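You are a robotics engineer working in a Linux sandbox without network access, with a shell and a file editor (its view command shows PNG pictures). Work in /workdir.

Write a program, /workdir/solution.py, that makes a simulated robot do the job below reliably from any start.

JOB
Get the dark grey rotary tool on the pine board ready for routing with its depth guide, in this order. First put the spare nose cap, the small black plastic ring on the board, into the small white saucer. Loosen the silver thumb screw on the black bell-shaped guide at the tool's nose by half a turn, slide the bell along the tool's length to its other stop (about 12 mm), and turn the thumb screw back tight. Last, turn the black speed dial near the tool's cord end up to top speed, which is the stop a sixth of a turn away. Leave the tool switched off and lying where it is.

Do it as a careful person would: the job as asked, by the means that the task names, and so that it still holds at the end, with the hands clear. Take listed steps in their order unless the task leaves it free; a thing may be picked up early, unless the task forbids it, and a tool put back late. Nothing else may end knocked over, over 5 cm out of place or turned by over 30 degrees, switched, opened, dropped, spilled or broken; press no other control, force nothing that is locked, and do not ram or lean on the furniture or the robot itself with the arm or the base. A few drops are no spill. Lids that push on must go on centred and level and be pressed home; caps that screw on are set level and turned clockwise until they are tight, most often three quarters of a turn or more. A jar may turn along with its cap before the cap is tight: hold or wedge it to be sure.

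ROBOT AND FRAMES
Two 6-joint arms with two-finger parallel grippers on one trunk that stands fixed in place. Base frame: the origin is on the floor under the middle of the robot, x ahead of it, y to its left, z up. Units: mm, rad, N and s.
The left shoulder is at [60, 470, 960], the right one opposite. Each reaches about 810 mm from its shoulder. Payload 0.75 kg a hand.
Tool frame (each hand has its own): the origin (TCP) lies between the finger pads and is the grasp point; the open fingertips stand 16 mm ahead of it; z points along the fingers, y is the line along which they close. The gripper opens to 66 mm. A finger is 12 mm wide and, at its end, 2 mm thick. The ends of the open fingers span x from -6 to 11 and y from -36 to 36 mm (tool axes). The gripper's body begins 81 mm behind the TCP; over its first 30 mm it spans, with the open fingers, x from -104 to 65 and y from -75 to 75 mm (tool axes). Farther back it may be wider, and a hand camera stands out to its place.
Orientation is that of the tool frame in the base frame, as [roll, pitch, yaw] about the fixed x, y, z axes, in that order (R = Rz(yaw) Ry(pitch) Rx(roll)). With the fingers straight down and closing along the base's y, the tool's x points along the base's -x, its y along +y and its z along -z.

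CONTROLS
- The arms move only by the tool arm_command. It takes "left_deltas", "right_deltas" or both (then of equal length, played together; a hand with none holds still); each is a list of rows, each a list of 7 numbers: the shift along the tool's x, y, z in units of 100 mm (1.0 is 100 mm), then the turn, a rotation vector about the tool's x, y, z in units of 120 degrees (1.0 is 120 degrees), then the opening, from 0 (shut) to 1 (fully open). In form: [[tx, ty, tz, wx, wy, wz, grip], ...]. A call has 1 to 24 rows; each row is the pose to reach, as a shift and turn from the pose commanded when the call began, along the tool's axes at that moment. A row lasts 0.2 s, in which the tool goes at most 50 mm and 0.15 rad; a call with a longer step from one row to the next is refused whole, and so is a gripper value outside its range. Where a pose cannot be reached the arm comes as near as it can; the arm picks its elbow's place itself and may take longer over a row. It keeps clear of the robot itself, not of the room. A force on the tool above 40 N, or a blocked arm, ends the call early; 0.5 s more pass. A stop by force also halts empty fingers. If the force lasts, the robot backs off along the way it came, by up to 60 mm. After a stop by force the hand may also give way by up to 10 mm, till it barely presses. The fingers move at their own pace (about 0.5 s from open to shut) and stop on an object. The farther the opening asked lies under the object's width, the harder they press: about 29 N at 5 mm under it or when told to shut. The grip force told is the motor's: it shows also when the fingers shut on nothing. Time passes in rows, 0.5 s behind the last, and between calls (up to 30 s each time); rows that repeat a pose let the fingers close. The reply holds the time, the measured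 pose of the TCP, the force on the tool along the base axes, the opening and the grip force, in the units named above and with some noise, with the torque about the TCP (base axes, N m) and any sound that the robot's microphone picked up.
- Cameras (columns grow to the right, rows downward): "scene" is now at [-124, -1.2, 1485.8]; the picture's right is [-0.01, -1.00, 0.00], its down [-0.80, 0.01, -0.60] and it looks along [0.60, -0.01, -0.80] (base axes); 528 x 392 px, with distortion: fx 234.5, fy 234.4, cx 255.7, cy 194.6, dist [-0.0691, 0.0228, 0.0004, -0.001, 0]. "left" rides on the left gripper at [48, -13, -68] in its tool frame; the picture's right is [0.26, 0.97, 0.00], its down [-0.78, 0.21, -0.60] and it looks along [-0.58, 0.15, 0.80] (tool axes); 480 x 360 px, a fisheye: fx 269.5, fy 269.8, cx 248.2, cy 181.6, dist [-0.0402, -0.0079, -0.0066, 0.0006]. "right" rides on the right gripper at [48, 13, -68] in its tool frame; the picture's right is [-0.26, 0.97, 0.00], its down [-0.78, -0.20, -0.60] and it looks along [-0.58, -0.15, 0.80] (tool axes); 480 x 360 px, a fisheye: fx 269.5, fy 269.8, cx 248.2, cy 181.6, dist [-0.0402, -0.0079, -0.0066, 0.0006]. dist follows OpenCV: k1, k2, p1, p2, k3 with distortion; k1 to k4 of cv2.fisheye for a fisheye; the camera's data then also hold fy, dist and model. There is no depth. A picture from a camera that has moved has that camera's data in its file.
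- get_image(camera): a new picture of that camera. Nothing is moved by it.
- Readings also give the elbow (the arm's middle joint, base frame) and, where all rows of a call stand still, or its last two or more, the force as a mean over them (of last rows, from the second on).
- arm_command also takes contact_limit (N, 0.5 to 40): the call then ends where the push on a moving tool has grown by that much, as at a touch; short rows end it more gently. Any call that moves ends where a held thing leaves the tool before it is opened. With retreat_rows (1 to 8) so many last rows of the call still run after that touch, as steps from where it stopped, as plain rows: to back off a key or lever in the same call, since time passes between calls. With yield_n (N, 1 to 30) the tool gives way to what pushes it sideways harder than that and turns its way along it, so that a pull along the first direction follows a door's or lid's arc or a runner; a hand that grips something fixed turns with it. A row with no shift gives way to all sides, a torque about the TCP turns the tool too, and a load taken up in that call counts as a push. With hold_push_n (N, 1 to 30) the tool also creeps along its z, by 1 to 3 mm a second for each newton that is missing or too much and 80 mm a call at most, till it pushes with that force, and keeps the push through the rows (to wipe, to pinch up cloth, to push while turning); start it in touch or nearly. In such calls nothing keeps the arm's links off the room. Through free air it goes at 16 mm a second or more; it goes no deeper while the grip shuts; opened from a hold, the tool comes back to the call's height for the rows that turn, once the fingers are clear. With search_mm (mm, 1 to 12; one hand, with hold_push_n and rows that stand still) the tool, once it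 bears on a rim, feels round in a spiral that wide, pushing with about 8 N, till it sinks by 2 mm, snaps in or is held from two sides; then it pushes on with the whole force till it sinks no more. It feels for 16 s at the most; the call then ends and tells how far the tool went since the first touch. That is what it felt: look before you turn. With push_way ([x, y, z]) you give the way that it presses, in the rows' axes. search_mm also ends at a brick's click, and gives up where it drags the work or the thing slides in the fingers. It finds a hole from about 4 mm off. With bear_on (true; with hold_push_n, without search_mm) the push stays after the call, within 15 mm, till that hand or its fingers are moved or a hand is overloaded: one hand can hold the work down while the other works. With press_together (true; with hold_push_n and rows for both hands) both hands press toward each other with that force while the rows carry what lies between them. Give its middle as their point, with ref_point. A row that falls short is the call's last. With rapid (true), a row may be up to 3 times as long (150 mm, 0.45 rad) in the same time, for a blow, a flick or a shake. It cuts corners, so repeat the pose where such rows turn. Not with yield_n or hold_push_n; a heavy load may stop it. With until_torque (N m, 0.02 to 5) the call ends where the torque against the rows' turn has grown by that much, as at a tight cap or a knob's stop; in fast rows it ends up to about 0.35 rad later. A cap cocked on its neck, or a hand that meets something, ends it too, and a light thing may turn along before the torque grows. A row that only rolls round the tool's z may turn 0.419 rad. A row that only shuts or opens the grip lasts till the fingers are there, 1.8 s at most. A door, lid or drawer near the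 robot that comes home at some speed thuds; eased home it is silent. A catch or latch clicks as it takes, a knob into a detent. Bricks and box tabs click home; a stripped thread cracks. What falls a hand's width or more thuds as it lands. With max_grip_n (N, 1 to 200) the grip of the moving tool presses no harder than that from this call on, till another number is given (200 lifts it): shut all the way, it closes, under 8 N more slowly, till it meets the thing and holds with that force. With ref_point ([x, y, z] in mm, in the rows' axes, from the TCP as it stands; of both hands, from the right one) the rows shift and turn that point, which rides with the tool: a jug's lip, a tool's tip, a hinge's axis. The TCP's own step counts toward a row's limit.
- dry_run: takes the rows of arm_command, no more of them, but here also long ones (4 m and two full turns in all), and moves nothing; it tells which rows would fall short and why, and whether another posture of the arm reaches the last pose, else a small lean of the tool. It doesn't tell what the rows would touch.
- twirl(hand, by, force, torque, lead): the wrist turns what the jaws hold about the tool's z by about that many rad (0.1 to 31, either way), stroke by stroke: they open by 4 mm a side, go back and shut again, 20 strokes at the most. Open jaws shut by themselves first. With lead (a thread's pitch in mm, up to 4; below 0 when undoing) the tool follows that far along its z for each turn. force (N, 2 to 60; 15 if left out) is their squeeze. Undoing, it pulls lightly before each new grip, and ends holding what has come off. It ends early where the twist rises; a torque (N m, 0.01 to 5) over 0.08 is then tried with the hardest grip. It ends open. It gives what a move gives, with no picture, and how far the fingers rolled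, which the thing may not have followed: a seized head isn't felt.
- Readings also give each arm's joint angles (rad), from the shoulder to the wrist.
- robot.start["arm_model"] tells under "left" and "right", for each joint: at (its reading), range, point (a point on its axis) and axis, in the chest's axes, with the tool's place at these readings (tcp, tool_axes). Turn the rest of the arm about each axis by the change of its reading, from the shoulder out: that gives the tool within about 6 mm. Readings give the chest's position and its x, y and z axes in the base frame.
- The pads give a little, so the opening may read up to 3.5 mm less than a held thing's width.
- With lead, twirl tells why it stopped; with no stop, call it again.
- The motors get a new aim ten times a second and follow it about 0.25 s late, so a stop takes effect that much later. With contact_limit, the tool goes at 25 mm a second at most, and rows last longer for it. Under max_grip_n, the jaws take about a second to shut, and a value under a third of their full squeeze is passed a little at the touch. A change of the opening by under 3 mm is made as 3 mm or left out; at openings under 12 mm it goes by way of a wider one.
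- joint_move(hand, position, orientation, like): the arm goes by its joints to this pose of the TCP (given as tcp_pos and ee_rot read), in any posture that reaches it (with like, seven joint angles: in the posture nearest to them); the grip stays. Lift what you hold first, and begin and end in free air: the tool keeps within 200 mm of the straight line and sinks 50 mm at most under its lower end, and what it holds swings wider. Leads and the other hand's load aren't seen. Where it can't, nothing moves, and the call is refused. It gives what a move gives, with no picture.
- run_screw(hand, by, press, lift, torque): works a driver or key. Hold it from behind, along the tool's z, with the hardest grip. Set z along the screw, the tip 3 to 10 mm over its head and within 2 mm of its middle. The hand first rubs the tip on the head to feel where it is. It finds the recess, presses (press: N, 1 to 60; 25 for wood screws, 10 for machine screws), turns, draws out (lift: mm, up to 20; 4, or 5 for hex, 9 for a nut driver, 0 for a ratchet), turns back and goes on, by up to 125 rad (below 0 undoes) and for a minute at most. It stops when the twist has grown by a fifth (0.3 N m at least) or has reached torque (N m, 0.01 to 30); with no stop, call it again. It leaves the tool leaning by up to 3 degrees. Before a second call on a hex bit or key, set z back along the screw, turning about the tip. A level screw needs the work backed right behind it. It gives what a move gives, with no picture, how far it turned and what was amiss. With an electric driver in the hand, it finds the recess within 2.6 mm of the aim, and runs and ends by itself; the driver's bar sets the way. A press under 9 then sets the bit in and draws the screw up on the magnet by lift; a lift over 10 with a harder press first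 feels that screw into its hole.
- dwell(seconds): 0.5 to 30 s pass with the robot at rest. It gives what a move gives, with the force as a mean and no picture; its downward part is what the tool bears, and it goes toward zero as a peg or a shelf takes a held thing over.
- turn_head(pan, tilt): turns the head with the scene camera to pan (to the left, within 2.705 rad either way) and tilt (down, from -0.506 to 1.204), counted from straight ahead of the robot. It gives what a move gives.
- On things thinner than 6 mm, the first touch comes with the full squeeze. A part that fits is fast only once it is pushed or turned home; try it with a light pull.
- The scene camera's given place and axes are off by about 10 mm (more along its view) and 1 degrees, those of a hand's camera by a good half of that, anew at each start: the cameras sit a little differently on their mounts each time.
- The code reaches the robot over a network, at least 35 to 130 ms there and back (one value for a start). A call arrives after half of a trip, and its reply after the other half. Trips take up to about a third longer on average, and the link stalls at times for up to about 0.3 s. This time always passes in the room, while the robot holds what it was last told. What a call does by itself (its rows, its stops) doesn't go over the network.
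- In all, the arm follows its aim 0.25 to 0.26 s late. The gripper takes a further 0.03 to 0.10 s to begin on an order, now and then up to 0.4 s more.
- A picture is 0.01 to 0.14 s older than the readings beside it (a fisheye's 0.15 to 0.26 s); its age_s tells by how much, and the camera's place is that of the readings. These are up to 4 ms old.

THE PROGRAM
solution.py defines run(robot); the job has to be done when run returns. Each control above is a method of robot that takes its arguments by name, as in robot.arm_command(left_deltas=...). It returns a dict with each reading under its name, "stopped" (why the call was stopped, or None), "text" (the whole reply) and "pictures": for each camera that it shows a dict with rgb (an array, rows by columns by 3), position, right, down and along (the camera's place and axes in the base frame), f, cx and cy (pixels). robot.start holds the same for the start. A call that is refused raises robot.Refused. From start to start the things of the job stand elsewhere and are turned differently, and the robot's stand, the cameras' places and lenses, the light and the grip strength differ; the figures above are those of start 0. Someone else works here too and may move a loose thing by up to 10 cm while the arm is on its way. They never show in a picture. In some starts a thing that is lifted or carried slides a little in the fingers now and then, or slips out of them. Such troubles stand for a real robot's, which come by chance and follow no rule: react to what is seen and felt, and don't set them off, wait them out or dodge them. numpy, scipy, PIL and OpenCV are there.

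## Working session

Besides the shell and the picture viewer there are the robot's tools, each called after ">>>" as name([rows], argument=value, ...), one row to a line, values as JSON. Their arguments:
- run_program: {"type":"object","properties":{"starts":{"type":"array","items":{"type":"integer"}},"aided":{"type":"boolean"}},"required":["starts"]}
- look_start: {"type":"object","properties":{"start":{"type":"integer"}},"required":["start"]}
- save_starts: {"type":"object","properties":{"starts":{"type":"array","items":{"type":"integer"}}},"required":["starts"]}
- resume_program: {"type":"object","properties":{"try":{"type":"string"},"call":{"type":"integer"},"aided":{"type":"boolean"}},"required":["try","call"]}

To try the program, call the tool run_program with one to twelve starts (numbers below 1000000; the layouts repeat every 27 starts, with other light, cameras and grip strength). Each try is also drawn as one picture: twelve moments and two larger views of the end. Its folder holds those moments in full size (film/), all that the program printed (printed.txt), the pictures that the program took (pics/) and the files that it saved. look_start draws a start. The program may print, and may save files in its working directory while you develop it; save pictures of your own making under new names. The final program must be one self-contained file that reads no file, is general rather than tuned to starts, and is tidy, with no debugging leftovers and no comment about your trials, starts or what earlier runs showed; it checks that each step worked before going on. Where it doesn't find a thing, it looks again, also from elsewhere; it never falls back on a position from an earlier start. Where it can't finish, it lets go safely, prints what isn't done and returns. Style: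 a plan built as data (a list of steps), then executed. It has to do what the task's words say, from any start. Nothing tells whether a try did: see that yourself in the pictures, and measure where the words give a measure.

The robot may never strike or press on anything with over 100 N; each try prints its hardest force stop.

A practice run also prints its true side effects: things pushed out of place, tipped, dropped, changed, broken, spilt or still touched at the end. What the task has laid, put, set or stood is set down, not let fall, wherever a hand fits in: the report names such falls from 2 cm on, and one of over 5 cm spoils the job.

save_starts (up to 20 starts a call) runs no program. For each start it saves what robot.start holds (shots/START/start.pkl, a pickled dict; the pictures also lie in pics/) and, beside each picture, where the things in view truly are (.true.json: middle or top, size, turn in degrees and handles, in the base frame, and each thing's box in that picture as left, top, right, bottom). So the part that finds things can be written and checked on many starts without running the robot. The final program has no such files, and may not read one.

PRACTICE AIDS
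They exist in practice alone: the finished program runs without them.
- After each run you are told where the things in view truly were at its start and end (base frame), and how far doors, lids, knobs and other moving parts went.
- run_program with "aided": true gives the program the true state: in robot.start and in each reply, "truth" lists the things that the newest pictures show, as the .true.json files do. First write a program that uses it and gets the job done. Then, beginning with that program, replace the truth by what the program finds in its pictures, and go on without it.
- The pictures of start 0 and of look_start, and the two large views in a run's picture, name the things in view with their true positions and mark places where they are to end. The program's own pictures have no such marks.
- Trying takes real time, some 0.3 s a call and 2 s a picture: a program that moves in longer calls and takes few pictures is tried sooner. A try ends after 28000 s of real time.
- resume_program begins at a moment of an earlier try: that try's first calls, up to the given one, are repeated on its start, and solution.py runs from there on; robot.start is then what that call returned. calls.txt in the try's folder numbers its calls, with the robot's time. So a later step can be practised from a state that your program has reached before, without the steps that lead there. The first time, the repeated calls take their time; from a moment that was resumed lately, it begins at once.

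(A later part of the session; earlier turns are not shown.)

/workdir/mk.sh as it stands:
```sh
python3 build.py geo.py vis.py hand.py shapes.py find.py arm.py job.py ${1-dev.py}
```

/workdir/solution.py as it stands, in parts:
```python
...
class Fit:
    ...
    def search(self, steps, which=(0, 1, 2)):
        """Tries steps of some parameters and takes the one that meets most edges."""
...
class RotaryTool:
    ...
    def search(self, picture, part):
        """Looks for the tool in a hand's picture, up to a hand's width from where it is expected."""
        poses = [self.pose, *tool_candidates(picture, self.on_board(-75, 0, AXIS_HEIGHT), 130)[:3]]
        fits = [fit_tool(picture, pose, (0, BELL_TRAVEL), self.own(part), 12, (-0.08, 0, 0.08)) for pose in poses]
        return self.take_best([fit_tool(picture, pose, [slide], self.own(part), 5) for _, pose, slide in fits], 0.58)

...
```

```bash
cd /workdir; for r in runs/030_start*; do echo "=== $r"; grep -E 'Could|STOP|SOUND|LOST|False|done|trim|face|real' $r/printed.txt | cut -c1-60 | tr '\n' '|' | sed 's/  trim True//g; s/ z \[[^|]*//g; s/elbow //g; s/lean //g; s/ t [0-9.]* | screw[^|]*//g'; echo; grep -E '  see .* sh [0-9./]* sl' $r/printed.txt | awk '{n=split($4,a,"/"); m=0; for(i=1;i<=n;i++) if(a[i]>m) m=a[i]; if(n==4 && $8>9 || n==3) s=s" "m; if(min==""||m<min)min=m} END{print "   search",s," min",min}'; done
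```

```text
=== runs/030_start34
 1 0.94 33| 3 1.51 25| 3 0.87 55| 2 0.84 54| 2 0.82 52| 5 0.83 53| 2 0.83 52| 1 0.83 52| 2 0.73 38| 1 0.78 39| 1 0.79 38| 1 0.81 39| 2 0.83 40| 3 0.81 38| 1 1.58 17|> face 40.0| 1 1.58 17|> face 60.0|All steps are done.|real 1822 s |
   search  0.84 0.81 0.80 0.82  min 0.70
=== runs/030_start61
 1 1.00 36| 2 1.50 25| 6 0.84 54| 3 0.85 55| 1 0.84 53| 1 0.85 54| 1 0.86 54| 2 0.86 55| 1 0.75 38| 1 0.85 41| 5 0.89 41| 3 0.90 41| 2 0.92 43| 1 0.83 38| 1 1.56 16|> face 40.0| 2 1.57 17|> face 62.0|All steps are done.|real 1963 s |
   search  0.82 0.84 0.76 0.81  min 0.63
=== runs/030_start66
 1 1.06 26| 12 1.38 25| 2 0.84 32| 2 0.84 32| 1 0.86 33| 1 0.87 33| 1 0.88 34| 1 0.90 34| 1 0.87 33| 4 0.88 35| 2 0.88 35| 2 0.89 34| 1 0.89 35| 2 0.87 29| 1 1.45 16|> face 38.0| 2 1.46 16|> face 58.0|All steps are done.|real 1867 s |
   search  0.80 0.81 0.72 0.83  min 0.71
=== runs/030_start67
 1 1.06 18| 2 1.21 25| 1 1.08 31| 1 1.07 31| 2 1.08 31| 1 1.08 31| 2 1.09 30| 3 1.09 30| 3 1.06 24| 1 1.06 24| 1 1.05 23| 1 1.05 23| 1 1.05 24| 2 1.05 22| 2 1.24 17|> face 34.0| 1 1.25 17|> face 58.0|All steps are done.|real 1712 s |
   search  0.85 0.81 0.76 0.90  min 0.75
=== runs/030_start68
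 1 1.06 27| 2 1.35 25| 1 0.85 34| 1 0.85 34| 1 0.85 34| 1 0.85 34| 1 0.85 34| 1 0.86 34| 1 0.84 30| 3 0.84 30| 2 0.85 30| 1 0.85 29| 1 0.86 30| 3 0.85 27| 1 1.40 15|> face 38.0| 1 1.41 15|> face 60.0|All steps are done.|real 1853 s |
   search  0.84 0.81 0.73 0.80  min 0.66
=== runs/030_start75
 1 1.08 29| 4 1.72 25| 1 0.77 32| 4 0.76 31| 2 0.77 32| 3 0.77 32| 3 0.77 32| 10 0.77 31| 1 0.76 31| 9 0.77 31| 2 0.78 31| 3 0.77 30| 1 0.78 31| 1 0.78 28| 1 1.78 16|> face 38.0| 1 1.78 16|> face 60.0|All steps are done.|real 1839 s |
   search  0.84 0.74 0.84  min 0.67
=== runs/030_start88
 1 0.96 33| 2 1.50 25| 4 0.85 54| 1 0.84 53| 1 0.83 53| 2 0.83 53| 2 0.84 53| 1 0.84 54| 1 0.73 37| 1 0.86 40| 2 0.90 42| 2 0.90 42| 1 0.92 43| 1 0.83 38| 2 1.57 16|> face 40.0| 1 1.57 17|> face 60.0|All steps are done.|real 1785 s |
   search  0.79 0.84 0.75 0.77  min 0.64
=== runs/030_start91
 1 0.95 36| 6 1.48 25| 2 0.76 47| 2 0.78 47| 3 0.76 46| 3 0.78 47| 3 0.78 47| 2 0.78 46| 1 0.78 42| 1 0.80 43| 4 0.81 43| 1 0.82 44| 4 0.84 45| 2 0.80 40| 2 1.58 16|> face 36.0| 1 1.58 16|> face 58.0|All steps are done.|real 1785 s |
   search  0.87 0.77 0.74 0.79  min 0.70
=== runs/030_start98
 2 0.92 34| 9 1.07 25| 3 0.82 50| 2 0.81 49| 2 0.82 49| 3 0.83 49| 3 0.84 50| 1 0.86 51| 3 0.77 37| 2 0.78 36| 5 0.77 36| 2 0.79 37| 2 0.82 38| 4 0.80 36| 3 1.15 15|> face 40.0| 2 1.14 14|> face 60.0|All steps are done.|real 1929 s |
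   search  0.84 0.82 0.79  min 0.72
```

View /workdir/runs/030_start34/film.png

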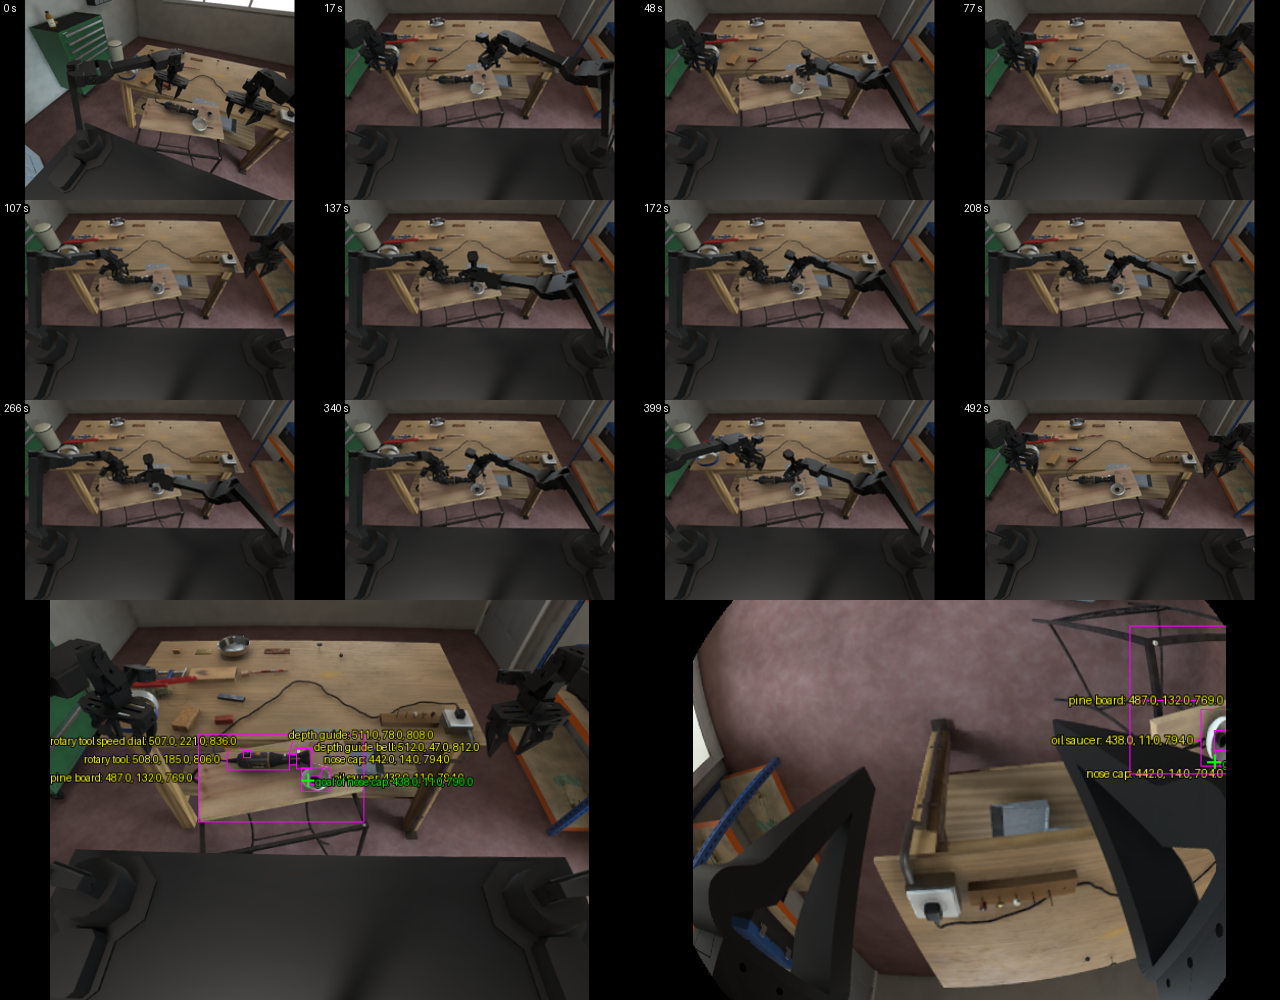

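```bash
cd /workdir && cat > t_s.py <<'E'
import pickle,sys,numpy as np
for run in sys.argv[1:]:
    pics,trims,hist=pickle.load(open(f'runs/{run}/log.pkl','rb')); last=None; print(run)
    for i,p in enumerate(pics):
        T=p[5]; s=T.get('oil saucer',{}).get('centre')
        if s!=last: print('  ',i,p[0],s,'bell',T.get('depth guide bell',{}).get('now'),T.get('depth guide bell',{}).get('centre'),'screw',T.get('depth guide thumb screw',{}).get('now'),'lean %.0f'%np.degrees(np.arccos(-p[2][2,2])) if p[2] is not None else '', T.get('oil saucer',{}).get('size')); last=s
E
python3 t_s.py 030_start88 030_start61 030_start34 030_start98
```

```text
030_start88
   0 scene [444.0, 16.0, 794.0] bell -0.0 [510.0, 60.0, 812.0] screw None  [85.0, 83.0, 30.0]
   10 right [445.0, 16.0, 794.0] bell -0.0 [510.0, 60.0, 812.0] screw 0.0 lean 14 [85.0, 83.0, 30.0]
   31 right [444.0, 15.0, 794.0] bell -0.0 [510.0, 61.0, 812.0] screw 103.2 lean 43 [85.0, 83.0, 30.0]
   48 right [442.0, 13.0, 794.0] bell 10.2 [509.0, 50.0, 812.0] screw 179.1 lean 47 [85.0, 83.0, 30.0]
   49 right [439.0, 11.0, 794.0] bell 12.0 [507.0, 46.0, 812.0] screw 179.1 lean 44 [85.0, 83.0, 30.0]
   53 right [437.0, 10.0, 794.0] bell 12.0 [506.0, 45.0, 812.0] screw 129.1 lean 49 [85.0, 83.0, 30.0]
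   57 right [435.0, 9.0, 794.0] bell 12.0 [505.0, 44.0, 812.0] screw 90.4 lean 50 [85.0, 83.0, 30.0]
   61 right [435.0, 8.0, 794.0] bell 12.0 [505.0, 44.0, 812.0] screw 50.7 lean 51 [85.0, 83.0, 30.0]
   64 right [435.0, 9.0, 794.0] bell 12.0 [507.0, 46.0, 812.0] screw 50.4 lean 42 [85.0, 83.0, 30.0]
030_start61
   0 scene [444.0, 16.0, 794.0] bell -0.0 [510.0, 60.0, 812.0] screw None  [85.0, 83.0, 30.0]
   10 right [446.0, 14.0, 794.0] bell -0.0 [510.0, 60.0, 812.0] screw 0.0 lean 15 [85.0, 83.0, 30.0]
   48 right [444.0, 12.0, 794.0] bell 11.1 [511.0, 49.0, 812.0] screw 179.0 lean 48 [85.0, 83.0, 30.0]
   49 right [441.0, 10.0, 794.0] bell 12.0 [508.0, 46.0, 812.0] screw 179.1 lean 45 [85.0, 83.0, 30.0]
   53 right [439.0, 9.0, 794.0] bell 12.0 [507.0, 45.0, 812.0] screw 128.8 lean 48 [85.0, 83.0, 30.0]
   57 right [438.0, 9.0, 794.0] bell 12.0 [507.0, 44.0, 812.0] screw 89.1 lean 49 [85.0, 83.0, 30.0]
   61 right [438.0, 8.0, 794.0] bell 12.0 [506.0, 44.0, 812.0] screw 42.0 lean 50 [85.0, 83.0, 30.0]
   86 left [437.0, 8.0, 794.0] bell 12.0 [508.0, 47.0, 812.0] screw 0.6 lean 16 [85.0, 83.0, 30.0]
030_start34
   0 scene [444.0, 16.0, 794.0] bell -0.0 [510.0, 60.0, 812.0] screw None  [85.0, 83.0, 30.0]
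   18 right [444.0, 15.0, 794.0] bell 0.0 [510.0, 60.0, 812.0] screw 0.0 lean 52 [85.0, 83.0, 30.0]
   48 right [442.0, 14.0, 794.0] bell 12.0 [512.0, 48.0, 812.0] screw 179.4 lean 47 [85.0, 83.0, 30.0]
   50 right [442.0, 13.0, 794.0] bell 12.0 [512.0, 48.0, 812.0] screw 179.3 lean 39 [85.0, 83.0, 30.0]
   52 right [440.0, 12.0, 794.0] bell 12.0 [509.0, 45.0, 812.0] screw 126.7 lean 46 [85.0, 83.0, 30.0]
   56 right [438.0, 11.0, 794.0] bell 12.0 [509.0, 44.0, 813.0] screw 79.6 lean 45 [85.0, 83.0, 30.0]
030_start98
   0 scene [457.0, 109.0, 794.0] bell -0.0 [560.0, 10.0, 812.0] screw 0.0  [85.0, 83.0, 30.0]
   10 right [459.0, 105.0, 794.0] bell -0.0 [560.0, 10.0, 812.0] screw 0.0 lean 25 [85.0, 83.0, 30.0]
```

```bash
cd /workdir && cp solution.py sol_dev30.py && sh mk.sh '' && wc -l solution.py && awk 'length>120' solution.py | wc -l && python3 - <<'E'
import ast,re,collections
src=open('solution.py').read(); t=ast.parse(src)
names=collections.Counter(re.findall(r'[A-Za-z_][A-Za-z_0-9]*',src))
defs=[n.name for n in ast.walk(t) if isinstance(n,(ast.FunctionDef,ast.ClassDef))]+[x.id for n in t.body if isinstance(n,ast.Assign) for tt in n.targets for x in ast.walk(tt) if isinstance(x,ast.Name)]
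print('unused',[d for d in defs if names[d]<2 and not d.startswith('__')])
print([l for l in src.splitlines() if re.search(r'\b(open\(|truth|pickle|start \d|trial|debug|print)',l)])
E
sed -n 1,140p solution.py
```

```text
1394 solution.py
0
unused []
['            print(f"Could not {step.name}: {trouble}.")', '    print("Not done: " + "; ".join(step.name for step in todo) if todo else "All steps are done.")']
"""Readies a rotary tool for routing: nose cap into the saucer, depth guide to its other stop, dial to top speed.

Things are found by fitting models of their shapes to the edges in a picture. Each hand measures its work with its
own camera as it comes closer, since the arms' readings are some millimetres off. One hand steadies the tool while
the other works on it. The steps are listed in PLAN, at the end. Lengths are in mm and angles in rad.
"""
from collections import Counter, namedtuple
from contextlib import suppress

import cv2
import numpy as np
from scipy.optimize import brentq
from scipy.spatial.transform import Rotation

UP = np.array([0.0, 0.0, 1.0])


def unit(v):
    v = np.asarray(v, float)
    return v / (np.linalg.norm(v, axis=-1, keepdims=True) + 1e-12)


def turn(vector):
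    """Rotation matrix of a rotation vector."""
    return cv2.Rodrigues(np.asarray(vector, float))[0]


def turn_vector(matrix):
    return Rotation.from_matrix(matrix).as_rotvec()


def frame(axes=np.eye(3), origin=(0, 0, 0)):
    """A 4 x 4 pose."""
    pose = np.eye(4)
    pose[:3, :3], pose[:3, 3] = axes, origin
    return pose


def invert(pose):
    return frame(pose[:3, :3].T, -pose[:3, :3].T @ pose[:3, 3])


def carry(pose, points):
    """Points given in a pose's frame, in the frame that the pose is given in."""
    return np.asarray(points, float) @ pose[:3, :3].T + pose[:3, 3]


def nudge(x):
    """The pose of a shift x[:3] and a turn x[3:6]."""
    return frame(turn(x[3:6]), x[:3])


def axes_round(way):
    """Three axes as rows, of which the last is the given way."""
    side = unit(np.cross(np.eye(3)[abs(way).argmin()], way))
    return np.array([side, np.cross(way, side), way])


def wrap(angle):
    return (angle + np.pi) % (2 * np.pi) - np.pi


def compass(vector):
    return np.arctan2(vector[1], vector[0])


def heading(angle):
    return np.stack([np.cos(angle), np.sin(angle), 0 * angle], -1)


def compass_rose(count):
    return heading(np.arange(count) * 2 * np.pi / count)


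def grid(*axes):
    return np.stack(np.meshgrid(*axes, indexing="ij"), -1).reshape(-1, len(axes))


class Picture:
    """A camera picture with its lens model and the camera's pose as it is read."""

    def __init__(self, data):
        self.rgb = np.asarray(data["rgb"], np.float32)
        self.focal = np.array([data["f"], data["fy"]])
        self.centre = np.array([data["cx"], data["cy"]])
        self.dist = np.asarray(data["dist"], float)
        self.fisheye = data["model"] == "fisheye"
        axes = Rotation.from_matrix(np.c_[data["right"], data["down"], data["along"]])
        self.pose = frame(axes.as_matrix(), data["position"])
        self.size = np.array(self.rgb.shape[1::-1])
        self.hidden = np.zeros(self.rgb.shape[:2], np.uint8)
        smooth = cv2.GaussianBlur(self.rgb, (0, 0), 0.7)
        self.red, self.blue, self.grey = smooth[..., 0].copy(), smooth[..., 2].copy(), smooth.mean(2)
        self.warmth = (smooth[..., 0] - smooth[..., 2]) / (self.grey + 20)

    def project(self, points):
        """Pixels of points given in the camera's frame."""
        xy, depth, k = points[..., :2], points[..., 2:], self.dist
        if self.fisheye:
            radius = np.linalg.norm(xy, axis=-1, keepdims=True) + 1e-9
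            angle = np.minimum(np.arctan2(radius, depth), 1.35)
            flat = xy / radius * angle * np.polyval([k[3], k[2], k[1], k[0], 1], angle ** 2)
        else:
            flat = xy / np.maximum(depth, 1.0)
            r2 = np.minimum((flat ** 2).sum(-1, keepdims=True), 4.0)
            skew = np.array([k[3], k[2]])
            flat = flat * (np.polyval([k[4], k[1], k[0], 1], r2) + 2 * (flat @ skew)[..., None]) + r2 * skew
        return flat * self.focal + self.centre

    def pixels_of(self, points):
        """Pixels of points given in the base frame."""
        return self.project(carry(invert(self.pose), points))

    def shows(self, pixels, margin=4):
        inside = ((pixels > margin) & (pixels < self.size - 1 - margin)).all(-1)
        inside &= self.sample(self.hidden, pixels) == 0
        if self.fisheye:
            inside &= np.linalg.norm(pixels - self.centre, axis=-1) < 262 - margin
        return inside

    @staticmethod
    def sample(image, pixels):
        rows = pixels.reshape(len(pixels), -1, 2).astype(np.float32)
        values = cv2.remap(image, rows, None, cv2.INTER_LINEAR, borderMode=cv2.BORDER_REPLICATE)
        return values.reshape(pixels.shape[:-1] + image.shape[2:])


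DARK, WHITE, EITHER, ORANGE, STRIPE = range(5)


class Outline:
    """Points on a thing's edges: where they are, the edge's way, and what is inside it."""

    def __init__(self):
        self.parts = []

    def add(self, kind, points, ways, seen=True):
        count = len(points)
        self.parts.append((points, np.broadcast_to(ways, (count, 3)), np.full(count, kind), np.full(count, seen)))
```

>>> run_program(starts=[108,109,110,111,112,113,114,115,116,117,118,119])

```text
start 108: the program ran to its end; ended at 499 s after 242 calls; force stops 0; side effects: none; picture: runs/031_start108/film.png
truly, at the start (base frame, mm): nose cap middle [565.0, -76.0, 786.0], turned 90.0 degrees; oil saucer middle [411.0, 71.0, 794.0], turned -180.0 degrees; depth guide bell middle [510.0, 10.0, 812.0], slid to -0.0 (shut 0.0, open 12.0); rotary tool speed dial middle [510.0, 173.0, 835.0], turned to 120.0 degrees (shut 0.0, open 180.0); rotary tool power switch middle [510.0, 139.0, 834.0], slid to 0.0 (shut 0.0, open 13.0); rotary tool middle [510.0, 136.0, 805.0], turned -180.0 degrees; depth guide middle [510.0, 29.0, 808.0], turned -180.0 degrees; pine board middle [487.0, 83.0, 769.0], turned 104.0 degrees; collet wrench middle [460.0, -87.0, 780.0], turned 99.0 degrees; disc grinding stone middle [528.0, -84.0, 785.0], turned -74.0 degrees
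truly, at the end (base frame, mm): nose cap middle [410.0, 76.0, 794.0], turned 132.0 degrees; oil saucer middle [411.0, 72.0, 794.0], turned -178.0 degrees; depth guide bell middle [505.0, -4.0, 812.0], slid to 12.0 (shut 0.0, open 12.0); rotary tool speed dial middle [506.0, 170.0, 836.0], turned to 180.0 degrees (shut 0.0, open 180.0); rotary tool middle [506.0, 133.0, 806.0], turned 180.0 degrees; collet wrench middle [460.0, -87.0, 780.0], turned 99.0 degrees; shaft lock button middle [505.0, 54.0, 825.0], slid to -0.0 (shut 0.0, open 3.0); pine board middle [487.0, 83.0, 769.0], turned 104.0 degrees
truly, parts that move: depth guide bell slides from 0 (shut) to 12 (open) mm: -0 at the start, -0 to 12 on the way, 12 at the end; rotary tool speed dial turns from 0 (shut) to 180 (open) degrees: 120 at the start, 120 to 180 on the way, 180 at the end; rotary tool power switch slides from 0 (shut) to 13 (open) mm: 0 at the start, 0 to 0 on the way, -0 at the end; depth guide thumb screw turns from 0 (shut) to 180 (open) degrees: 0 at the start, 0 to 180 on the way, 0.1 at the end; shaft lock button slides from 0 (shut) to 3 (open) mm: -0 at the start, -0 to -0 on the way, -0 at the end; collet nut turns from 0 (shut) to 180 (open) degrees: 0 at the start, 0 to 0 on the way, 0 at the end
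All steps are done.

start 109: the program ran to its end; ended at 514 s after 244 calls; force stops 0; side effects: none; picture: runs/031_start109/film.png
truly, at the start (base frame, mm): nose cap middle [515.0, -26.0, 786.0], turned 90.0 degrees; oil saucer middle [348.0, 194.0, 794.0], turned 69.0 degrees; depth guide bell middle [460.0, 60.0, 812.0], slid to -0.0 (shut 0.0, open 12.0); rotary tool speed dial middle [460.0, 223.0, 835.0], turned to 120.0 degrees (shut 0.0, open 180.0); rotary tool power switch middle [460.0, 189.0, 834.0], slid to 0.0 (shut 0.0, open 13.0); collet wrench middle [410.0, -37.0, 780.0], turned 99.0 degrees; rotary tool middle [460.0, 186.0, 805.0], turned -180.0 degrees; spiral cutting bit middle [459.0, -8.0, 780.0], turned 163.0 degrees; disc grinding stone middle [478.0, -34.0, 785.0], turned -74.0 degrees; depth guide middle [460.0, 79.0, 808.0], turned -180.0 degrees; pine board middle [437.0, 133.0, 769.0], turned 104.0 degrees
truly, at the end (base frame, mm): nose cap middle [350.0, 199.0, 794.0], turned 134.0 degrees; oil saucer middle [347.0, 191.0, 794.0], turned 68.0 degrees; depth guide bell middle [453.0, 47.0, 812.0], slid to 12.0 (shut 0.0, open 12.0); rotary tool speed dial middle [459.0, 221.0, 836.0], turned to 180.0 degrees (shut 0.0, open 180.0); rotary tool middle [457.0, 184.0, 806.0], turned 178.0 degrees; shaft lock button middle [455.0, 105.0, 825.0], slid to -0.0 (shut 0.0, open 3.0); pine board middle [437.0, 132.0, 769.0], turned 104.0 degrees; depth guide middle [454.0, 78.0, 808.0], turned 178.0 degrees; rotary tool plug middle [685.0, -500.0, 808.0], turned 90.0 degrees; sanding drum middle [700.0, -410.0, 786.0], turned 90.0 degrees; wire brush wheel middle [700.0, -378.0, 784.0], turned 90.0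 degrees; felt polishing bob middle [700.0, -346.0, 785.0], turned 90.0 degrees
truly, parts that move: depth guide bell slides from 0 (shut) to 12 (open) mm: -0 at the start, -0 to 12 on the way, 12 at the end; rotary tool speed dial turns from 0 (shut) to 180 (open) degrees: 120 at the start, 119.9 to 180 on the way, 180 at the end; rotary tool power switch slides from 0 (shut) to 13 (open) mm: 0 at the start, 0 to 0 on the way, -0 at the end; depth guide thumb screw turns from 0 (shut) to 180 (open) degrees: 0 at the start, 0 to 180 on the way, 1.7 at the end; shaft lock button slides from 0 (shut) to 3 (open) mm: -0 at the start, -0 to -0 on the way, -0 at the end; collet nut turns from 0 (shut) to 180 (open) degrees: 0 at the start, 0 to 0 on the way, 0 at the end; rotary tool spindle turns from 0 (shut) to 360 (open) degrees: 0 at the start, 0 to 0 on the way, 0 at the end
All steps are done.

start 110: the program ran to its end; ended at 493 s after 235 calls; force stops 0; side effects: none; picture: runs/031_start110/film.png
truly, at the start (base frame, mm): nose cap middle [565.0, -126.0, 786.0], turned 90.0 degrees; oil saucer middle [405.0, 92.0, 794.0], turned 151.0 degrees; depth guide thumb screw middle [510.0, -23.0, 838.0], turned to 0.0 degrees (shut 0.0, open 180.0); depth guide bell middle [510.0, -40.0, 812.0], slid to -0.0 (shut 0.0, open 12.0); rotary tool speed dial middle [510.0, 123.0, 835.0], turned to 120.0 degrees (shut 0.0, open 180.0); rotary tool middle [510.0, 86.0, 805.0], turned -180.0 degrees; pine board middle [487.0, 33.0, 769.0], turned 104.0 degrees; depth guide middle [510.0, -21.0, 808.0], turned -180.0 degrees; spiral cutting bit middle [509.0, -108.0, 780.0], turned 163.0 degrees; collet wrench middle [460.0, -137.0, 780.0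], turned 99.0 degrees; disc grinding stone middle [528.0, -134.0, 785.0], turned -74.0 degrees; polishing compound block middle [740.0, 250.0, 771.0], turned 96.0 degrees
truly, at the end (base frame, mm): nose cap middle [409.0, 92.0, 794.0], turned 117.0 degrees; oil saucer middle [405.0, 90.0, 794.0], turned 148.0 degrees; depth guide bell middle [519.0, -52.0, 812.0], slid to 12.0 (shut 0.0, open 12.0); rotary tool speed dial middle [507.0, 122.0, 836.0], turned to 180.0 degrees (shut 0.0, open 180.0); collet wrench middle [460.0, -137.0, 780.0], turned 99.0 degrees; spiral cutting bit middle [509.0, -108.0, 780.0], turned 163.0 degrees; rotary tool middle [509.0, 85.0, 806.0], turned -176.0 degrees
truly, parts that move: depth guide thumb screw turns from 0 (shut) to 180 (open) degrees: 0 at the start, 0 to 180 on the way, 0 at the end; depth guide bell slides from 0 (shut) to 12 (open) mm: -0 at the start, -0 to 12 on the way, 12 at the end; rotary tool speed dial turns from 0 (shut) to 180 (open) degrees: 120 at the start, 120 to 180 on the way, 180 at the end; shaft lock button slides from 0 (shut) to 3 (open) mm: -0 at the start, -0 to -0 on the way, -0 at the end; rotary tool power switch slides from 0 (shut) to 13 (open) mm: 0 at the start, 0 to 0 on the way, -0 at the end; collet nut turns from 0 (shut) to 180 (open) degrees: 0 at the start, 0 to 0 on the way, 0 at the end; rotary tool spindle turns from 0 (shut) to 360 (open) degrees: 0 at the start, 0 to 0 on the way, 0 at the end
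All steps are done.

start 111: the program ran to its end; ended at 494 s after 241 calls; force stops 0; side effects: none; picture: runs/031_start111/film.png
truly, at the start (base frame, mm): nose cap middle [565.0, -76.0, 786.0], turned 90.0 degrees; oil saucer middle [439.0, -60.0, 795.0], turned 169.0 degrees; depth guide bell middle [510.0, 11.0, 812.0], slid to -0.0 (shut 0.0, open 12.0); rotary tool speed dial middle [510.0, 173.0, 835.0], turned to 120.0 degrees (shut 0.0, open 180.0); rotary tool power switch middle [510.0, 139.0, 834.0], slid to 0.0 (shut 0.0, open 13.0); collet wrench middle [460.0, -87.0, 780.0], turned 99.0 degrees; rotary tool middle [510.0, 136.0, 805.0], turned -180.0 degrees; spiral cutting bit middle [509.0, -58.0, 780.0], turned 163.0 degrees; disc grinding stone middle [528.0, -84.0, 785.0], turned -74.0 degrees; depth guide middle [510.0, 29.0, 808.0], turned -180.0 degrees; pine board middle [487.0, 83.0, 769.0], turned 104.0 degrees
truly, at the end (base frame, mm): nose cap middle [438.0, -57.0, 795.0], turned 116.0 degrees; oil saucer middle [438.0, -59.0, 795.0], turned 170.0 degrees; depth guide thumb screw middle [500.0, 14.0, 838.0], turned to 0.4 degrees (shut 0.0, open 180.0); depth guide bell middle [499.0, -2.0, 812.0], slid to 12.0 (shut 0.0, open 12.0); rotary tool speed dial middle [508.0, 172.0, 836.0], turned to 180.0 degrees (shut 0.0, open 180.0); rotary tool middle [506.0, 135.0, 806.0], turned 177.0 degrees; shaft lock button middle [502.0, 56.0, 825.0], slid to -0.0 (shut 0.0, open 3.0); pine board middle [487.0, 83.0, 769.0], turned 104.0 degrees
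truly, parts that move: depth guide bell slides from 0 (shut) to 12 (open) mm: -0 at the start, -0 to 12 on the way, 12 at the end; rotary tool speed dial turns from 0 (shut) to 180 (open) degrees: 120 at the start, 119.9 to 180 on the way, 180 at the end; rotary tool power switch slides from 0 (shut) to 13 (open) mm: 0 at the start, 0 to 0 on the way, -0 at the end; depth guide thumb screw turns from 0 (shut) to 180 (open) degrees: 0 at the start, 0 to 180 on the way, 0.4 at the end; shaft lock button slides from 0 (shut) to 3 (open) mm: -0 at the start, -0 to -0 on the way, -0 at the end; collet nut turns from 0 (shut) to 180 (open) degrees: 0 at the start, 0 to 0 on the way, 0 at the end; rotary tool spindle turns from 0 (shut) to 360 (open) degrees: 0 at the start, 0 to 0 on the way, -0 at the end
All steps are done.

start 112: the program ran to its end; ended at 494 s after 246 calls; force stops 0; side effects: none; picture: runs/031_start112/film.png
truly, at the start (base frame, mm): nose cap middle [565.0, -76.0, 786.0], turned 90.0 degrees; oil saucer middle [411.0, 139.0, 794.0], turned -1.0 degrees; depth guide bell middle [510.0, 10.0, 812.0], slid to -0.0 (shut 0.0, open 12.0); rotary tool speed dial middle [510.0, 173.0, 835.0], turned to 120.0 degrees (shut 0.0, open 180.0); rotary tool power switch middle [510.0, 139.0, 834.0], slid to 0.0 (shut 0.0, open 13.0); rotary tool middle [510.0, 136.0, 805.0], turned -180.0 degrees; pine board middle [487.0, 83.0, 769.0], turned 104.0 degrees; depth guide middle [510.0, 29.0, 808.0], turned -180.0 degrees; collet wrench middle [460.0, -87.0, 780.0], turned 99.0 degrees; spiral cutting bit middle [509.0, -58.0, 780.0], turned 163.0 degrees; disc grinding stone middle [528.0, -84.0, 785.0], turned -74.0 degrees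; polishing compound block middle [740.0, 300.0, 771.0], turned 96.0 degrees
truly, at the end (base frame, mm): nose cap middle [417.0, 140.0, 794.0], turned 116.0 degrees; oil saucer middle [412.0, 134.0, 794.0], turned -4.0 degrees; depth guide thumb screw middle [510.0, 15.0, 838.0], turned to 0.0 degrees (shut 0.0, open 180.0); depth guide bell middle [511.0, -1.0, 812.0], slid to 12.0 (shut 0.0, open 12.0); rotary tool speed dial middle [507.0, 173.0, 836.0], turned to 180.0 degrees (shut 0.0, open 180.0); rotary tool middle [508.0, 136.0, 806.0], turned -179.0 degrees; collet wrench middle [460.0, -87.0, 780.0], turned 99.0 degrees; shaft lock button middle [510.0, 57.0, 825.0], slid to -0.0 (shut 0.0, open 3.0); pine board middle [487.0, 83.0, 769.0], turned 104.0 degrees
truly, parts that move: depth guide bell slides from 0 (shut) to 12 (open) mm: -0 at the start, -0 to 12 on the way, 12 at the end; rotary tool speed dial turns from 0 (shut) to 180 (open) degrees: 120 at the start, 119.8 to 180 on the way, 180 at the end; rotary tool power switch slides from 0 (shut) to 13 (open) mm: 0 at the start, 0 to 0 on the way, 0 at the end; depth guide thumb screw turns from 0 (shut) to 180 (open) degrees: 0 at the start, 0 to 180 on the way, 0 at the end; shaft lock button slides from 0 (shut) to 3 (open) mm: -0 at the start, -0 to -0 on the way, -0 at the end; collet nut turns from 0 (shut) to 180 (open) degrees: 0 at the start, 0 to 0 on the way, 0 at the end; rotary tool spindle turns from 0 (shut) to 360 (open) degrees: 0 at the start, 0 to 0 on the way, 0 at the end
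All steps are done.

start 113: the program ran to its end; ended at 494 s after 234 calls; force stops 0; side effects: none; picture: runs/031_start113/film.png
truly, at the start (base frame, mm): nose cap middle [515.0, -76.0, 786.0], turned 90.0 degrees; oil saucer middle [369.0, 29.0, 794.0], turned 174.0 degrees; depth guide bell middle [460.0, 10.0, 812.0], slid to -0.0 (shut 0.0, open 12.0); rotary tool speed dial middle [460.0, 173.0, 835.0], turned to 120.0 degrees (shut 0.0, open 180.0); rotary tool power switch middle [460.0, 139.0, 834.0], slid to 0.0 (shut 0.0, open 13.0); rotary tool middle [460.0, 136.0, 805.0], turned -180.0 degrees; depth guide middle [460.0, 29.0, 808.0], turned -180.0 degrees; pine board middle [437.0, 83.0, 769.0], turned 104.0 degrees; spiral cutting bit middle [459.0, -58.0, 780.0], turned 163.0 degrees; collet wrench middle [410.0, -87.0, 780.0], turned 99.0 degrees; disc grinding stone middle [478.0, -84.0, 785.0], turned -74.0 degrees; rotary tool plug middle [685.0, -550.0, 808.0], turned 90.0 degrees
truly, at the end (base frame, mm): nose cap middle [371.0, 30.0, 794.0], turned 121.0 degrees; oil saucer middle [369.0, 29.0, 794.0], turned 174.0 degrees; depth guide bell middle [449.0, -5.0, 812.0], slid to 12.0 (shut 0.0, open 12.0); rotary tool speed dial middle [456.0, 169.0, 836.0], turned to 180.0 degrees (shut 0.0, open 180.0); rotary tool middle [455.0, 133.0, 806.0], turned 178.0 degrees; collet wrench middle [410.0, -87.0, 780.0], turned 99.0 degrees; shaft lock button middle [452.0, 53.0, 825.0], slid to -0.0 (shut 0.0, open 3.0); pine board middle [437.0, 83.0, 769.0], turned 104.0 degrees; sanding block middle [690.0, 440.0, 775.0], turned 170.0 degrees; sanding drum middle [700.0, -460.0, 786.0], turned 90.0 degrees
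truly, parts that move: depth guide bell slides from 0 (shut) to 12 (open) mm: -0 at the start, -0 to 12 on the way, 12 at the end; rotary tool speed dial turns from 0 (shut) to 180 (open) degrees: 120 at the start, 120 to 180 on the way, 180 at the end; rotary tool power switch slides from 0 (shut) to 13 (open) mm: 0 at the start, 0 to 0 on the way, -0 at the end; depth guide thumb screw turns from 0 (shut) to 180 (open) degrees: 0 at the start, 0 to 180 on the way, 0.3 at the end; shaft lock button slides from 0 (shut) to 3 (open) mm: -0 at the start, -0 to -0 on the way, -0 at the end; collet nut turns from 0 (shut) to 180 (open) degrees: 0 at the start, 0 to 0 on the way, 0 at the end; rotary tool spindle turns from 0 (shut) to 360 (open) degrees: 0 at the start, 0 to 0 on the way, 0 at the end
All steps are done.

start 114: the program ran to its end; ended at 488 s after 239 calls; force stops 0; side effects: none; picture: runs/031_start114/film.png
truly, at the start (base frame, mm): nose cap middle [565.0, -126.0, 786.0], turned 90.0 degrees; oil saucer middle [413.0, 2.0, 794.0], turned -166.0 degrees; depth guide bell middle [510.0, -40.0, 812.0], slid to -0.0 (shut 0.0, open 12.0); rotary tool speed dial middle [510.0, 123.0, 835.0], turned to 120.0 degrees (shut 0.0, open 180.0); collet wrench middle [460.0, -137.0, 780.0], turned 99.0 degrees; rotary tool power switch middle [510.0, 89.0, 834.0], slid to 0.0 (shut 0.0, open 13.0); rotary tool middle [510.0, 86.0, 805.0], turned -180.0 degrees; disc grinding stone middle [528.0, -134.0, 785.0], turned -74.0 degrees; depth guide middle [510.0, -21.0, 808.0], turned -180.0 degrees; pine board middle [487.0, 33.0, 769.0], turned 104.0 degrees
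truly, at the end (base frame, mm): nose cap middle [415.0, 4.0, 794.0], turned 120.0 degrees; oil saucer middle [413.0, 2.0, 794.0], turned -166.0 degrees; depth guide bell middle [513.0, -51.0, 812.0], slid to 12.0 (shut 0.0, open 12.0); rotary tool speed dial middle [506.0, 123.0, 836.0], turned to 180.0 degrees (shut 0.0, open 180.0); collet wrench middle [460.0, -137.0, 780.0], turned 99.0 degrees; disc grinding stone middle [528.0, -134.0, 785.0], turned -74.0 degrees; rotary tool middle [508.0, 86.0, 806.0], turned -178.0 degrees
truly, parts that move: depth guide bell slides from 0 (shut) to 12 (open) mm: -0 at the start, -0 to 12 on the way, 12 at the end; rotary tool speed dial turns from 0 (shut) to 180 (open) degrees: 120 at the start, 120 to 180 on the way, 180 at the end; rotary tool power switch slides from 0 (shut) to 13 (open) mm: 0 at the start, 0 to 0 on the way, 0 at the end; depth guide thumb screw turns from 0 (shut) to 180 (open) degrees: 0 at the start, 0 to 180 on the way, 0 at the end; shaft lock button slides from 0 (shut) to 3 (open) mm: -0 at the start, -0 to -0 on the way, -0 at the end; collet nut turns from 0 (shut) to 180 (open) degrees: 0 at the start, 0 to 0 on the way, 0 at the end; rotary tool spindle turns from 0 (shut) to 360 (open) degrees: 0 at the start, 0 to 0 on the way, 0 at the end
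All steps are done.

start 115: the program ran to its end; ended at 510 s after 262 calls; force stops 0; side effects: none; picture: runs/031_start115/film.png
truly, at the start (base frame, mm): nose cap middle [565.0, -26.0, 786.0], turned 90.0 degrees; oil saucer middle [444.0, 16.0, 794.0], turned -2.0 degrees; depth guide bell middle [510.0, 60.0, 812.0], slid to -0.0 (shut 0.0, open 12.0); rotary tool speed dial middle [510.0, 223.0, 835.0], turned to 120.0 degrees (shut 0.0, open 180.0); rotary tool power switch middle [510.0, 189.0, 834.0], slid to 0.0 (shut 0.0, open 13.0); rotary tool middle [510.0, 186.0, 805.0], turned -180.0 degrees; depth guide middle [510.0, 79.0, 808.0], turned -180.0 degrees; pine board middle [487.0, 133.0, 769.0], turned 104.0 degrees; spiral cutting bit middle [509.0, -8.0, 780.0], turned 163.0 degrees; collet wrench middle [460.0, -37.0, 780.0], turned 99.0 degrees; disc grinding stone middle [528.0, -34.0, 785.0], turned -74.0 degrees; rotary tool plug middle [735.0, -500.0, 808.0], turned 90.0 degrees
truly, at the end (base frame, mm): nose cap middle [439.0, 10.0, 794.0], turned 106.0 degrees; oil saucer middle [437.0, 9.0, 794.0], turned -7.0 degrees; depth guide bell middle [507.0, 45.0, 812.0], slid to 12.0 (shut 0.0, open 12.0); rotary tool speed dial middle [506.0, 220.0, 836.0], turned to 180.0 degrees (shut 0.0, open 180.0); rotary tool middle [506.0, 183.0, 806.0], turned -180.0 degrees; shaft lock button middle [507.0, 103.0, 825.0], slid to -0.0 (shut 0.0, open 3.0); pine board middle [487.0, 132.0, 769.0], turned 104.0 degrees; depth guide middle [507.0, 76.0, 808.0], turned -180.0 degrees
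truly, parts that move: depth guide bell slides from 0 (shut) to 12 (open) mm: -0 at the start, -0 to 12 on the way, 12 at the end; rotary tool speed dial turns from 0 (shut) to 180 (open) degrees: 120 at the start, 119.9 to 180 on the way, 180 at the end; rotary tool power switch slides from 0 (shut) to 13 (open) mm: 0 at the start, 0 to 0 on the way, -0 at the end; depth guide thumb screw turns from 0 (shut) to 180 (open) degrees: 0 at the start, 0 to 180 on the way, 0 at the end; shaft lock button slides from 0 (shut) to 3 (open) mm: -0 at the start, -0 to -0 on the way, -0 at the end; collet nut turns from 0 (shut) to 180 (open) degrees: 0 at the start, 0 to 0 on the way, 0 at the end; rotary tool spindle turns from 0 (shut) to 360 (open) degrees: 0 at the start, 0 to 0 on the way, -0 at the end
All steps are done.

start 116: the program ran to its end; ended at 513 s after 243 calls; force stops 0; side effects: none; picture: runs/031_start116/film.png
truly, at the start (base frame, mm): nose cap middle [565.0, -126.0, 786.0], turned 90.0 degrees; oil saucer middle [425.0, -4.0, 794.0], turned -94.0 degrees; depth guide bell middle [510.0, -40.0, 812.0], slid to -0.0 (shut 0.0, open 12.0); rotary tool speed dial middle [510.0, 123.0, 835.0], turned to 120.0 degrees (shut 0.0, open 180.0); rotary tool power switch middle [510.0, 89.0, 834.0], slid to 0.0 (shut 0.0, open 13.0); rotary tool middle [510.0, 86.0, 805.0], turned -180.0 degrees; depth guide middle [510.0, -21.0, 808.0], turned -180.0 degrees; pine board middle [487.0, 33.0, 769.0], turned 104.0 degrees; collet wrench middle [460.0, -137.0, 780.0], turned 99.0 degrees; disc grinding stone middle [528.0, -134.0, 785.0], turned -74.0 degrees
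truly, at the end (base frame, mm): nose cap middle [426.0, -1.0, 794.0], turned 116.0 degrees; oil saucer middle [425.0, -4.0, 794.0], turned -94.0 degrees; depth guide bell middle [511.0, -54.0, 812.0], slid to 12.0 (shut 0.0, open 12.0); rotary tool speed dial middle [507.0, 120.0, 836.0], turned to 180.0 degrees (shut 0.0, open 180.0); collet wrench middle [460.0, -137.0, 780.0], turned 99.0 degrees; disc grinding stone middle [528.0, -134.0, 785.0], turned -74.0 degrees; spiral cutting bit middle [509.0, -108.0, 780.0], turned 163.0 degrees; rotary tool middle [508.0, 83.0, 806.0], turned -179.0 degrees
truly, parts that move: depth guide bell slides from 0 (shut) to 12 (open) mm: -0 at the start, -0 to 12 on the way, 12 at the end; rotary tool speed dial turns from 0 (shut) to 180 (open) degrees: 120 at the start, 119.3 to 180 on the way, 180 at the end; rotary tool power switch slides from 0 (shut) to 13 (open) mm: 0 at the start, 0 to 0 on the way, -0 at the end; depth guide thumb screw turns from 0 (shut) to 180 (open) degrees: 0 at the start, 0 to 180 on the way, 0 at the end; shaft lock button slides from 0 (shut) to 3 (open) mm: -0 at the start, -0 to -0 on the way, -0 at the end; collet nut turns from 0 (shut) to 180 (open) degrees: 0 at the start, 0 to 0 on the way, 0 at the end; rotary tool spindle turns from 0 (shut) to 360 (open) degrees: 0 at the start, 0 to 0 on the way, -0 at the end
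All steps are done.

start 117: the program ran to its end; ended at 503 s after 250 calls; force stops 0; side effects: none; picture: runs/031_start117/film.png
truly, at the start (base frame, mm): nose cap middle [565.0, -76.0, 786.0], turned 90.0 degrees; oil saucer middle [395.0, 152.0, 794.0], turned 156.0 degrees; depth guide thumb screw middle [510.0, 27.0, 838.0], turned to 0.0 degrees (shut 0.0, open 180.0); depth guide bell middle [510.0, 11.0, 812.0], slid to -0.0 (shut 0.0, open 12.0); rotary tool speed dial middle [510.0, 173.0, 835.0], turned to 120.0 degrees (shut 0.0, open 180.0); rotary tool power switch middle [510.0, 139.0, 834.0], slid to 0.0 (shut 0.0, open 13.0); collet wrench middle [460.0, -87.0, 780.0], turned 99.0 degrees; depth guide middle [510.0, 29.0, 808.0], turned -180.0 degrees; rotary tool middle [510.0, 136.0, 805.0], turned -180.0 degrees; spiral cutting bit middle [509.0, -58.0, 780.0], turned 163.0 degrees; disc grinding stone middle [528.0, -84.0, 785.0], turned -74.0 degrees; pine board middle [487.0, 83.0, 769.0], turned 104.0 degrees
truly, at the end (base frame, mm): nose cap middle [396.0, 155.0, 794.0], turned 130.0 degrees; oil saucer middle [393.0, 151.0, 794.0], turned 157.0 degrees; depth guide thumb screw middle [501.0, 15.0, 838.0], turned to 0.7 degrees (shut 0.0, open 180.0); depth guide bell middle [500.0, -2.0, 812.0], slid to 12.0 (shut 0.0, open 12.0); rotary tool speed dial middle [507.0, 172.0, 836.0], turned to 180.0 degrees (shut 0.0, open 180.0); rotary tool power switch middle [505.0, 138.0, 835.0], slid to -0.0 (shut 0.0, open 13.0); rotary tool middle [505.0, 135.0, 806.0], turned 178.0 degrees; collet wrench middle [460.0, -87.0, 780.0], turned 99.0 degrees; shaft lock button middle [502.0, 56.0, 825.0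], slid to -0.0 (shut 0.0, open 3.0); pine board middle [487.0, 83.0, 769.0], turned 104.0 degrees
truly, parts that move: depth guide thumb screw turns from 0 (shut) to 180 (open) degrees: 0 at the start, 0 to 180 on the way, 0.7 at the end; depth guide bell slides from 0 (shut) to 12 (open) mm: -0 at the start, -0 to 12 on the way, 12 at the end; rotary tool speed dial turns from 0 (shut) to 180 (open) degrees: 120 at the start, 119.9 to 180 on the way, 180 at the end; rotary tool power switch slides from 0 (shut) to 13 (open) mm: 0 at the start, 0 to 0 on the way, -0 at the end; shaft lock button slides from 0 (shut) to 3 (open) mm: -0 at the start, -0 to -0 on the way, -0 at the end; collet nut turns from 0 (shut) to 180 (open) degrees: 0 at the start, 0 to 0 on the way, 0 at the end; rotary tool spindle turns from 0 (shut) to 360 (open) degrees: 0 at the start, 0 to 0 on the way, 0 at the end
All steps are done.

start 118: the program ran to its end; ended at 757 s after 336 calls; force stops 0; side effects: none; picture: runs/031_start118/film.png
truly, at the start (base frame, mm): nose cap middle [565.0, -26.0, 786.0], turned 90.0 degrees; oil saucer middle [424.0, 107.0, 794.0], turned 174.0 degrees; depth guide bell middle [510.0, 60.0, 812.0], slid to -0.0 (shut 0.0, open 12.0); rotary tool speed dial middle [510.0, 223.0, 835.0], turned to 120.0 degrees (shut 0.0, open 180.0); rotary tool power switch middle [510.0, 189.0, 834.0], slid to 0.0 (shut 0.0, open 13.0); rotary tool middle [510.0, 186.0, 805.0], turned -180.0 degrees; depth guide middle [510.0, 79.0, 808.0], turned -180.0 degrees; pine board middle [487.0, 133.0, 769.0], turned 104.0 degrees; collet wrench middle [460.0, -37.0, 780.0], turned 99.0 degrees; rotary tool plug middle [735.0, -500.0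, 808.0], turned 90.0 degrees
truly, at the end (base frame, mm): nose cap middle [418.0, 116.0, 794.0], turned 116.0 degrees; oil saucer middle [421.0, 107.0, 794.0], turned 179.0 degrees; depth guide thumb screw middle [511.0, 64.0, 838.0], turned to 0.3 degrees (shut 0.0, open 180.0); depth guide bell middle [511.0, 48.0, 812.0], slid to 12.0 (shut 0.0, open 12.0); rotary tool speed dial middle [509.0, 222.0, 836.0], turned to 180.0 degrees (shut 0.0, open 180.0); rotary tool power switch middle [509.0, 188.0, 835.0], slid to -0.0 (shut 0.0, open 13.0); rotary tool middle [509.0, 185.0, 806.0], turned -179.0 degrees; shaft lock button middle [510.0, 106.0, 825.0], slid to -0.0 (shut 0.0, open 3.0); pine board middle [487.0, 132.0, 769.0], turned 104.0 degrees; depth guide middle [510.0, 79.0, 808.0], turned -179.0 degrees
truly, parts that move: depth guide bell slides from 0 (shut) to 12 (open) mm: -0 at the start, -0 to 12 on the way, 12 at the end; rotary tool speed dial turns from 0 (shut) to 180 (open) degrees: 120 at the start, 119.9 to 180 on the way, 180 at the end; rotary tool power switch slides from 0 (shut) to 13 (open) mm: 0 at the start, 0 to 0 on the way, -0 at the end; depth guide thumb screw turns from 0 (shut) to 180 (open) degrees: 0 at the start, 0 to 180 on the way, 0.3 at the end; shaft lock button slides from 0 (shut) to 3 (open) mm: -0 at the start, -0 to -0 on the way, -0 at the end; collet nut turns from 0 (shut) to 180 (open) degrees: 0 at the start, 0 to 0 on the way, 0 at the end; rotary tool spindle turns from 0 (shut) to 360 (open) degrees: 0 at the start, 0 to 0 on the way, 0 at the end
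Could not put the nose cap into the saucer: the nose cap was not found within reach.
All steps are done.

start 119: the program ran to its end; ended at 485 s after 245 calls; force stops 0; side effects: none; picture: runs/031_start119/film.png
truly, at the start (base frame, mm): nose cap middle [565.0, -76.0, 786.0], turned 90.0 degrees; oil saucer middle [413.0, 90.0, 794.0], turned -139.0 degrees; depth guide thumb screw middle [510.0, 27.0, 838.0], turned to 0.0 degrees (shut 0.0, open 180.0); depth guide bell middle [510.0, 10.0, 812.0], slid to -0.0 (shut 0.0, open 12.0); rotary tool speed dial middle [510.0, 173.0, 835.0], turned to 120.0 degrees (shut 0.0, open 180.0); collet wrench middle [460.0, -87.0, 780.0], turned 99.0 degrees; spiral cutting bit middle [509.0, -58.0, 780.0], turned 163.0 degrees; depth guide middle [510.0, 29.0, 808.0], turned -180.0 degrees; disc grinding stone middle [528.0, -84.0, 785.0], turned -74.0 degrees; pine board middle [487.0, 83.0, 769.0], turned 104.0 degrees; rotary tool middle [510.0, 136.0, 805.0], turned -180.0 degrees
truly, at the end (base frame, mm): nose cap middle [421.0, 90.0, 794.0], turned 113.0 degrees; oil saucer middle [416.0, 88.0, 794.0], turned -146.0 degrees; depth guide bell middle [512.0, -2.0, 812.0], slid to 12.0 (shut 0.0, open 12.0); rotary tool speed dial middle [507.0, 173.0, 836.0], turned to 180.0 degrees (shut 0.0, open 180.0); rotary tool middle [508.0, 136.0, 806.0], turned -178.0 degrees; collet wrench middle [460.0, -87.0, 780.0], turned 99.0 degrees; shaft lock button middle [511.0, 56.0, 825.0], slid to -0.0 (shut 0.0, open 3.0)
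truly, parts that move: depth guide thumb screw turns from 0 (shut) to 180 (open) degrees: 0 at the start, 0 to 180 on the way, 0 at the end; depth guide bell slides from 0 (shut) to 12 (open) mm: -0 at the start, -0 to 12 on the way, 12 at the end; rotary tool speed dial turns from 0 (shut) to 180 (open) degrees: 120 at the start, 119.9 to 180 on the way, 180 at the end; rotary tool power switch slides from 0 (shut) to 13 (open) mm: 0 at the start, 0 to 0 on the way, 0 at the end; shaft lock button slides from 0 (shut) to 3 (open) mm: -0 at the start, -0 to -0 on the way, -0 at the end; collet nut turns from 0 (shut) to 180 (open) degrees: 0 at the start, 0 to 0 on the way, 0 at the end; rotary tool spindle turns from 0 (shut) to 360 (open) degrees: 0 at the start, 0 to 0 on the way, 0 at the end
All steps are done.
```

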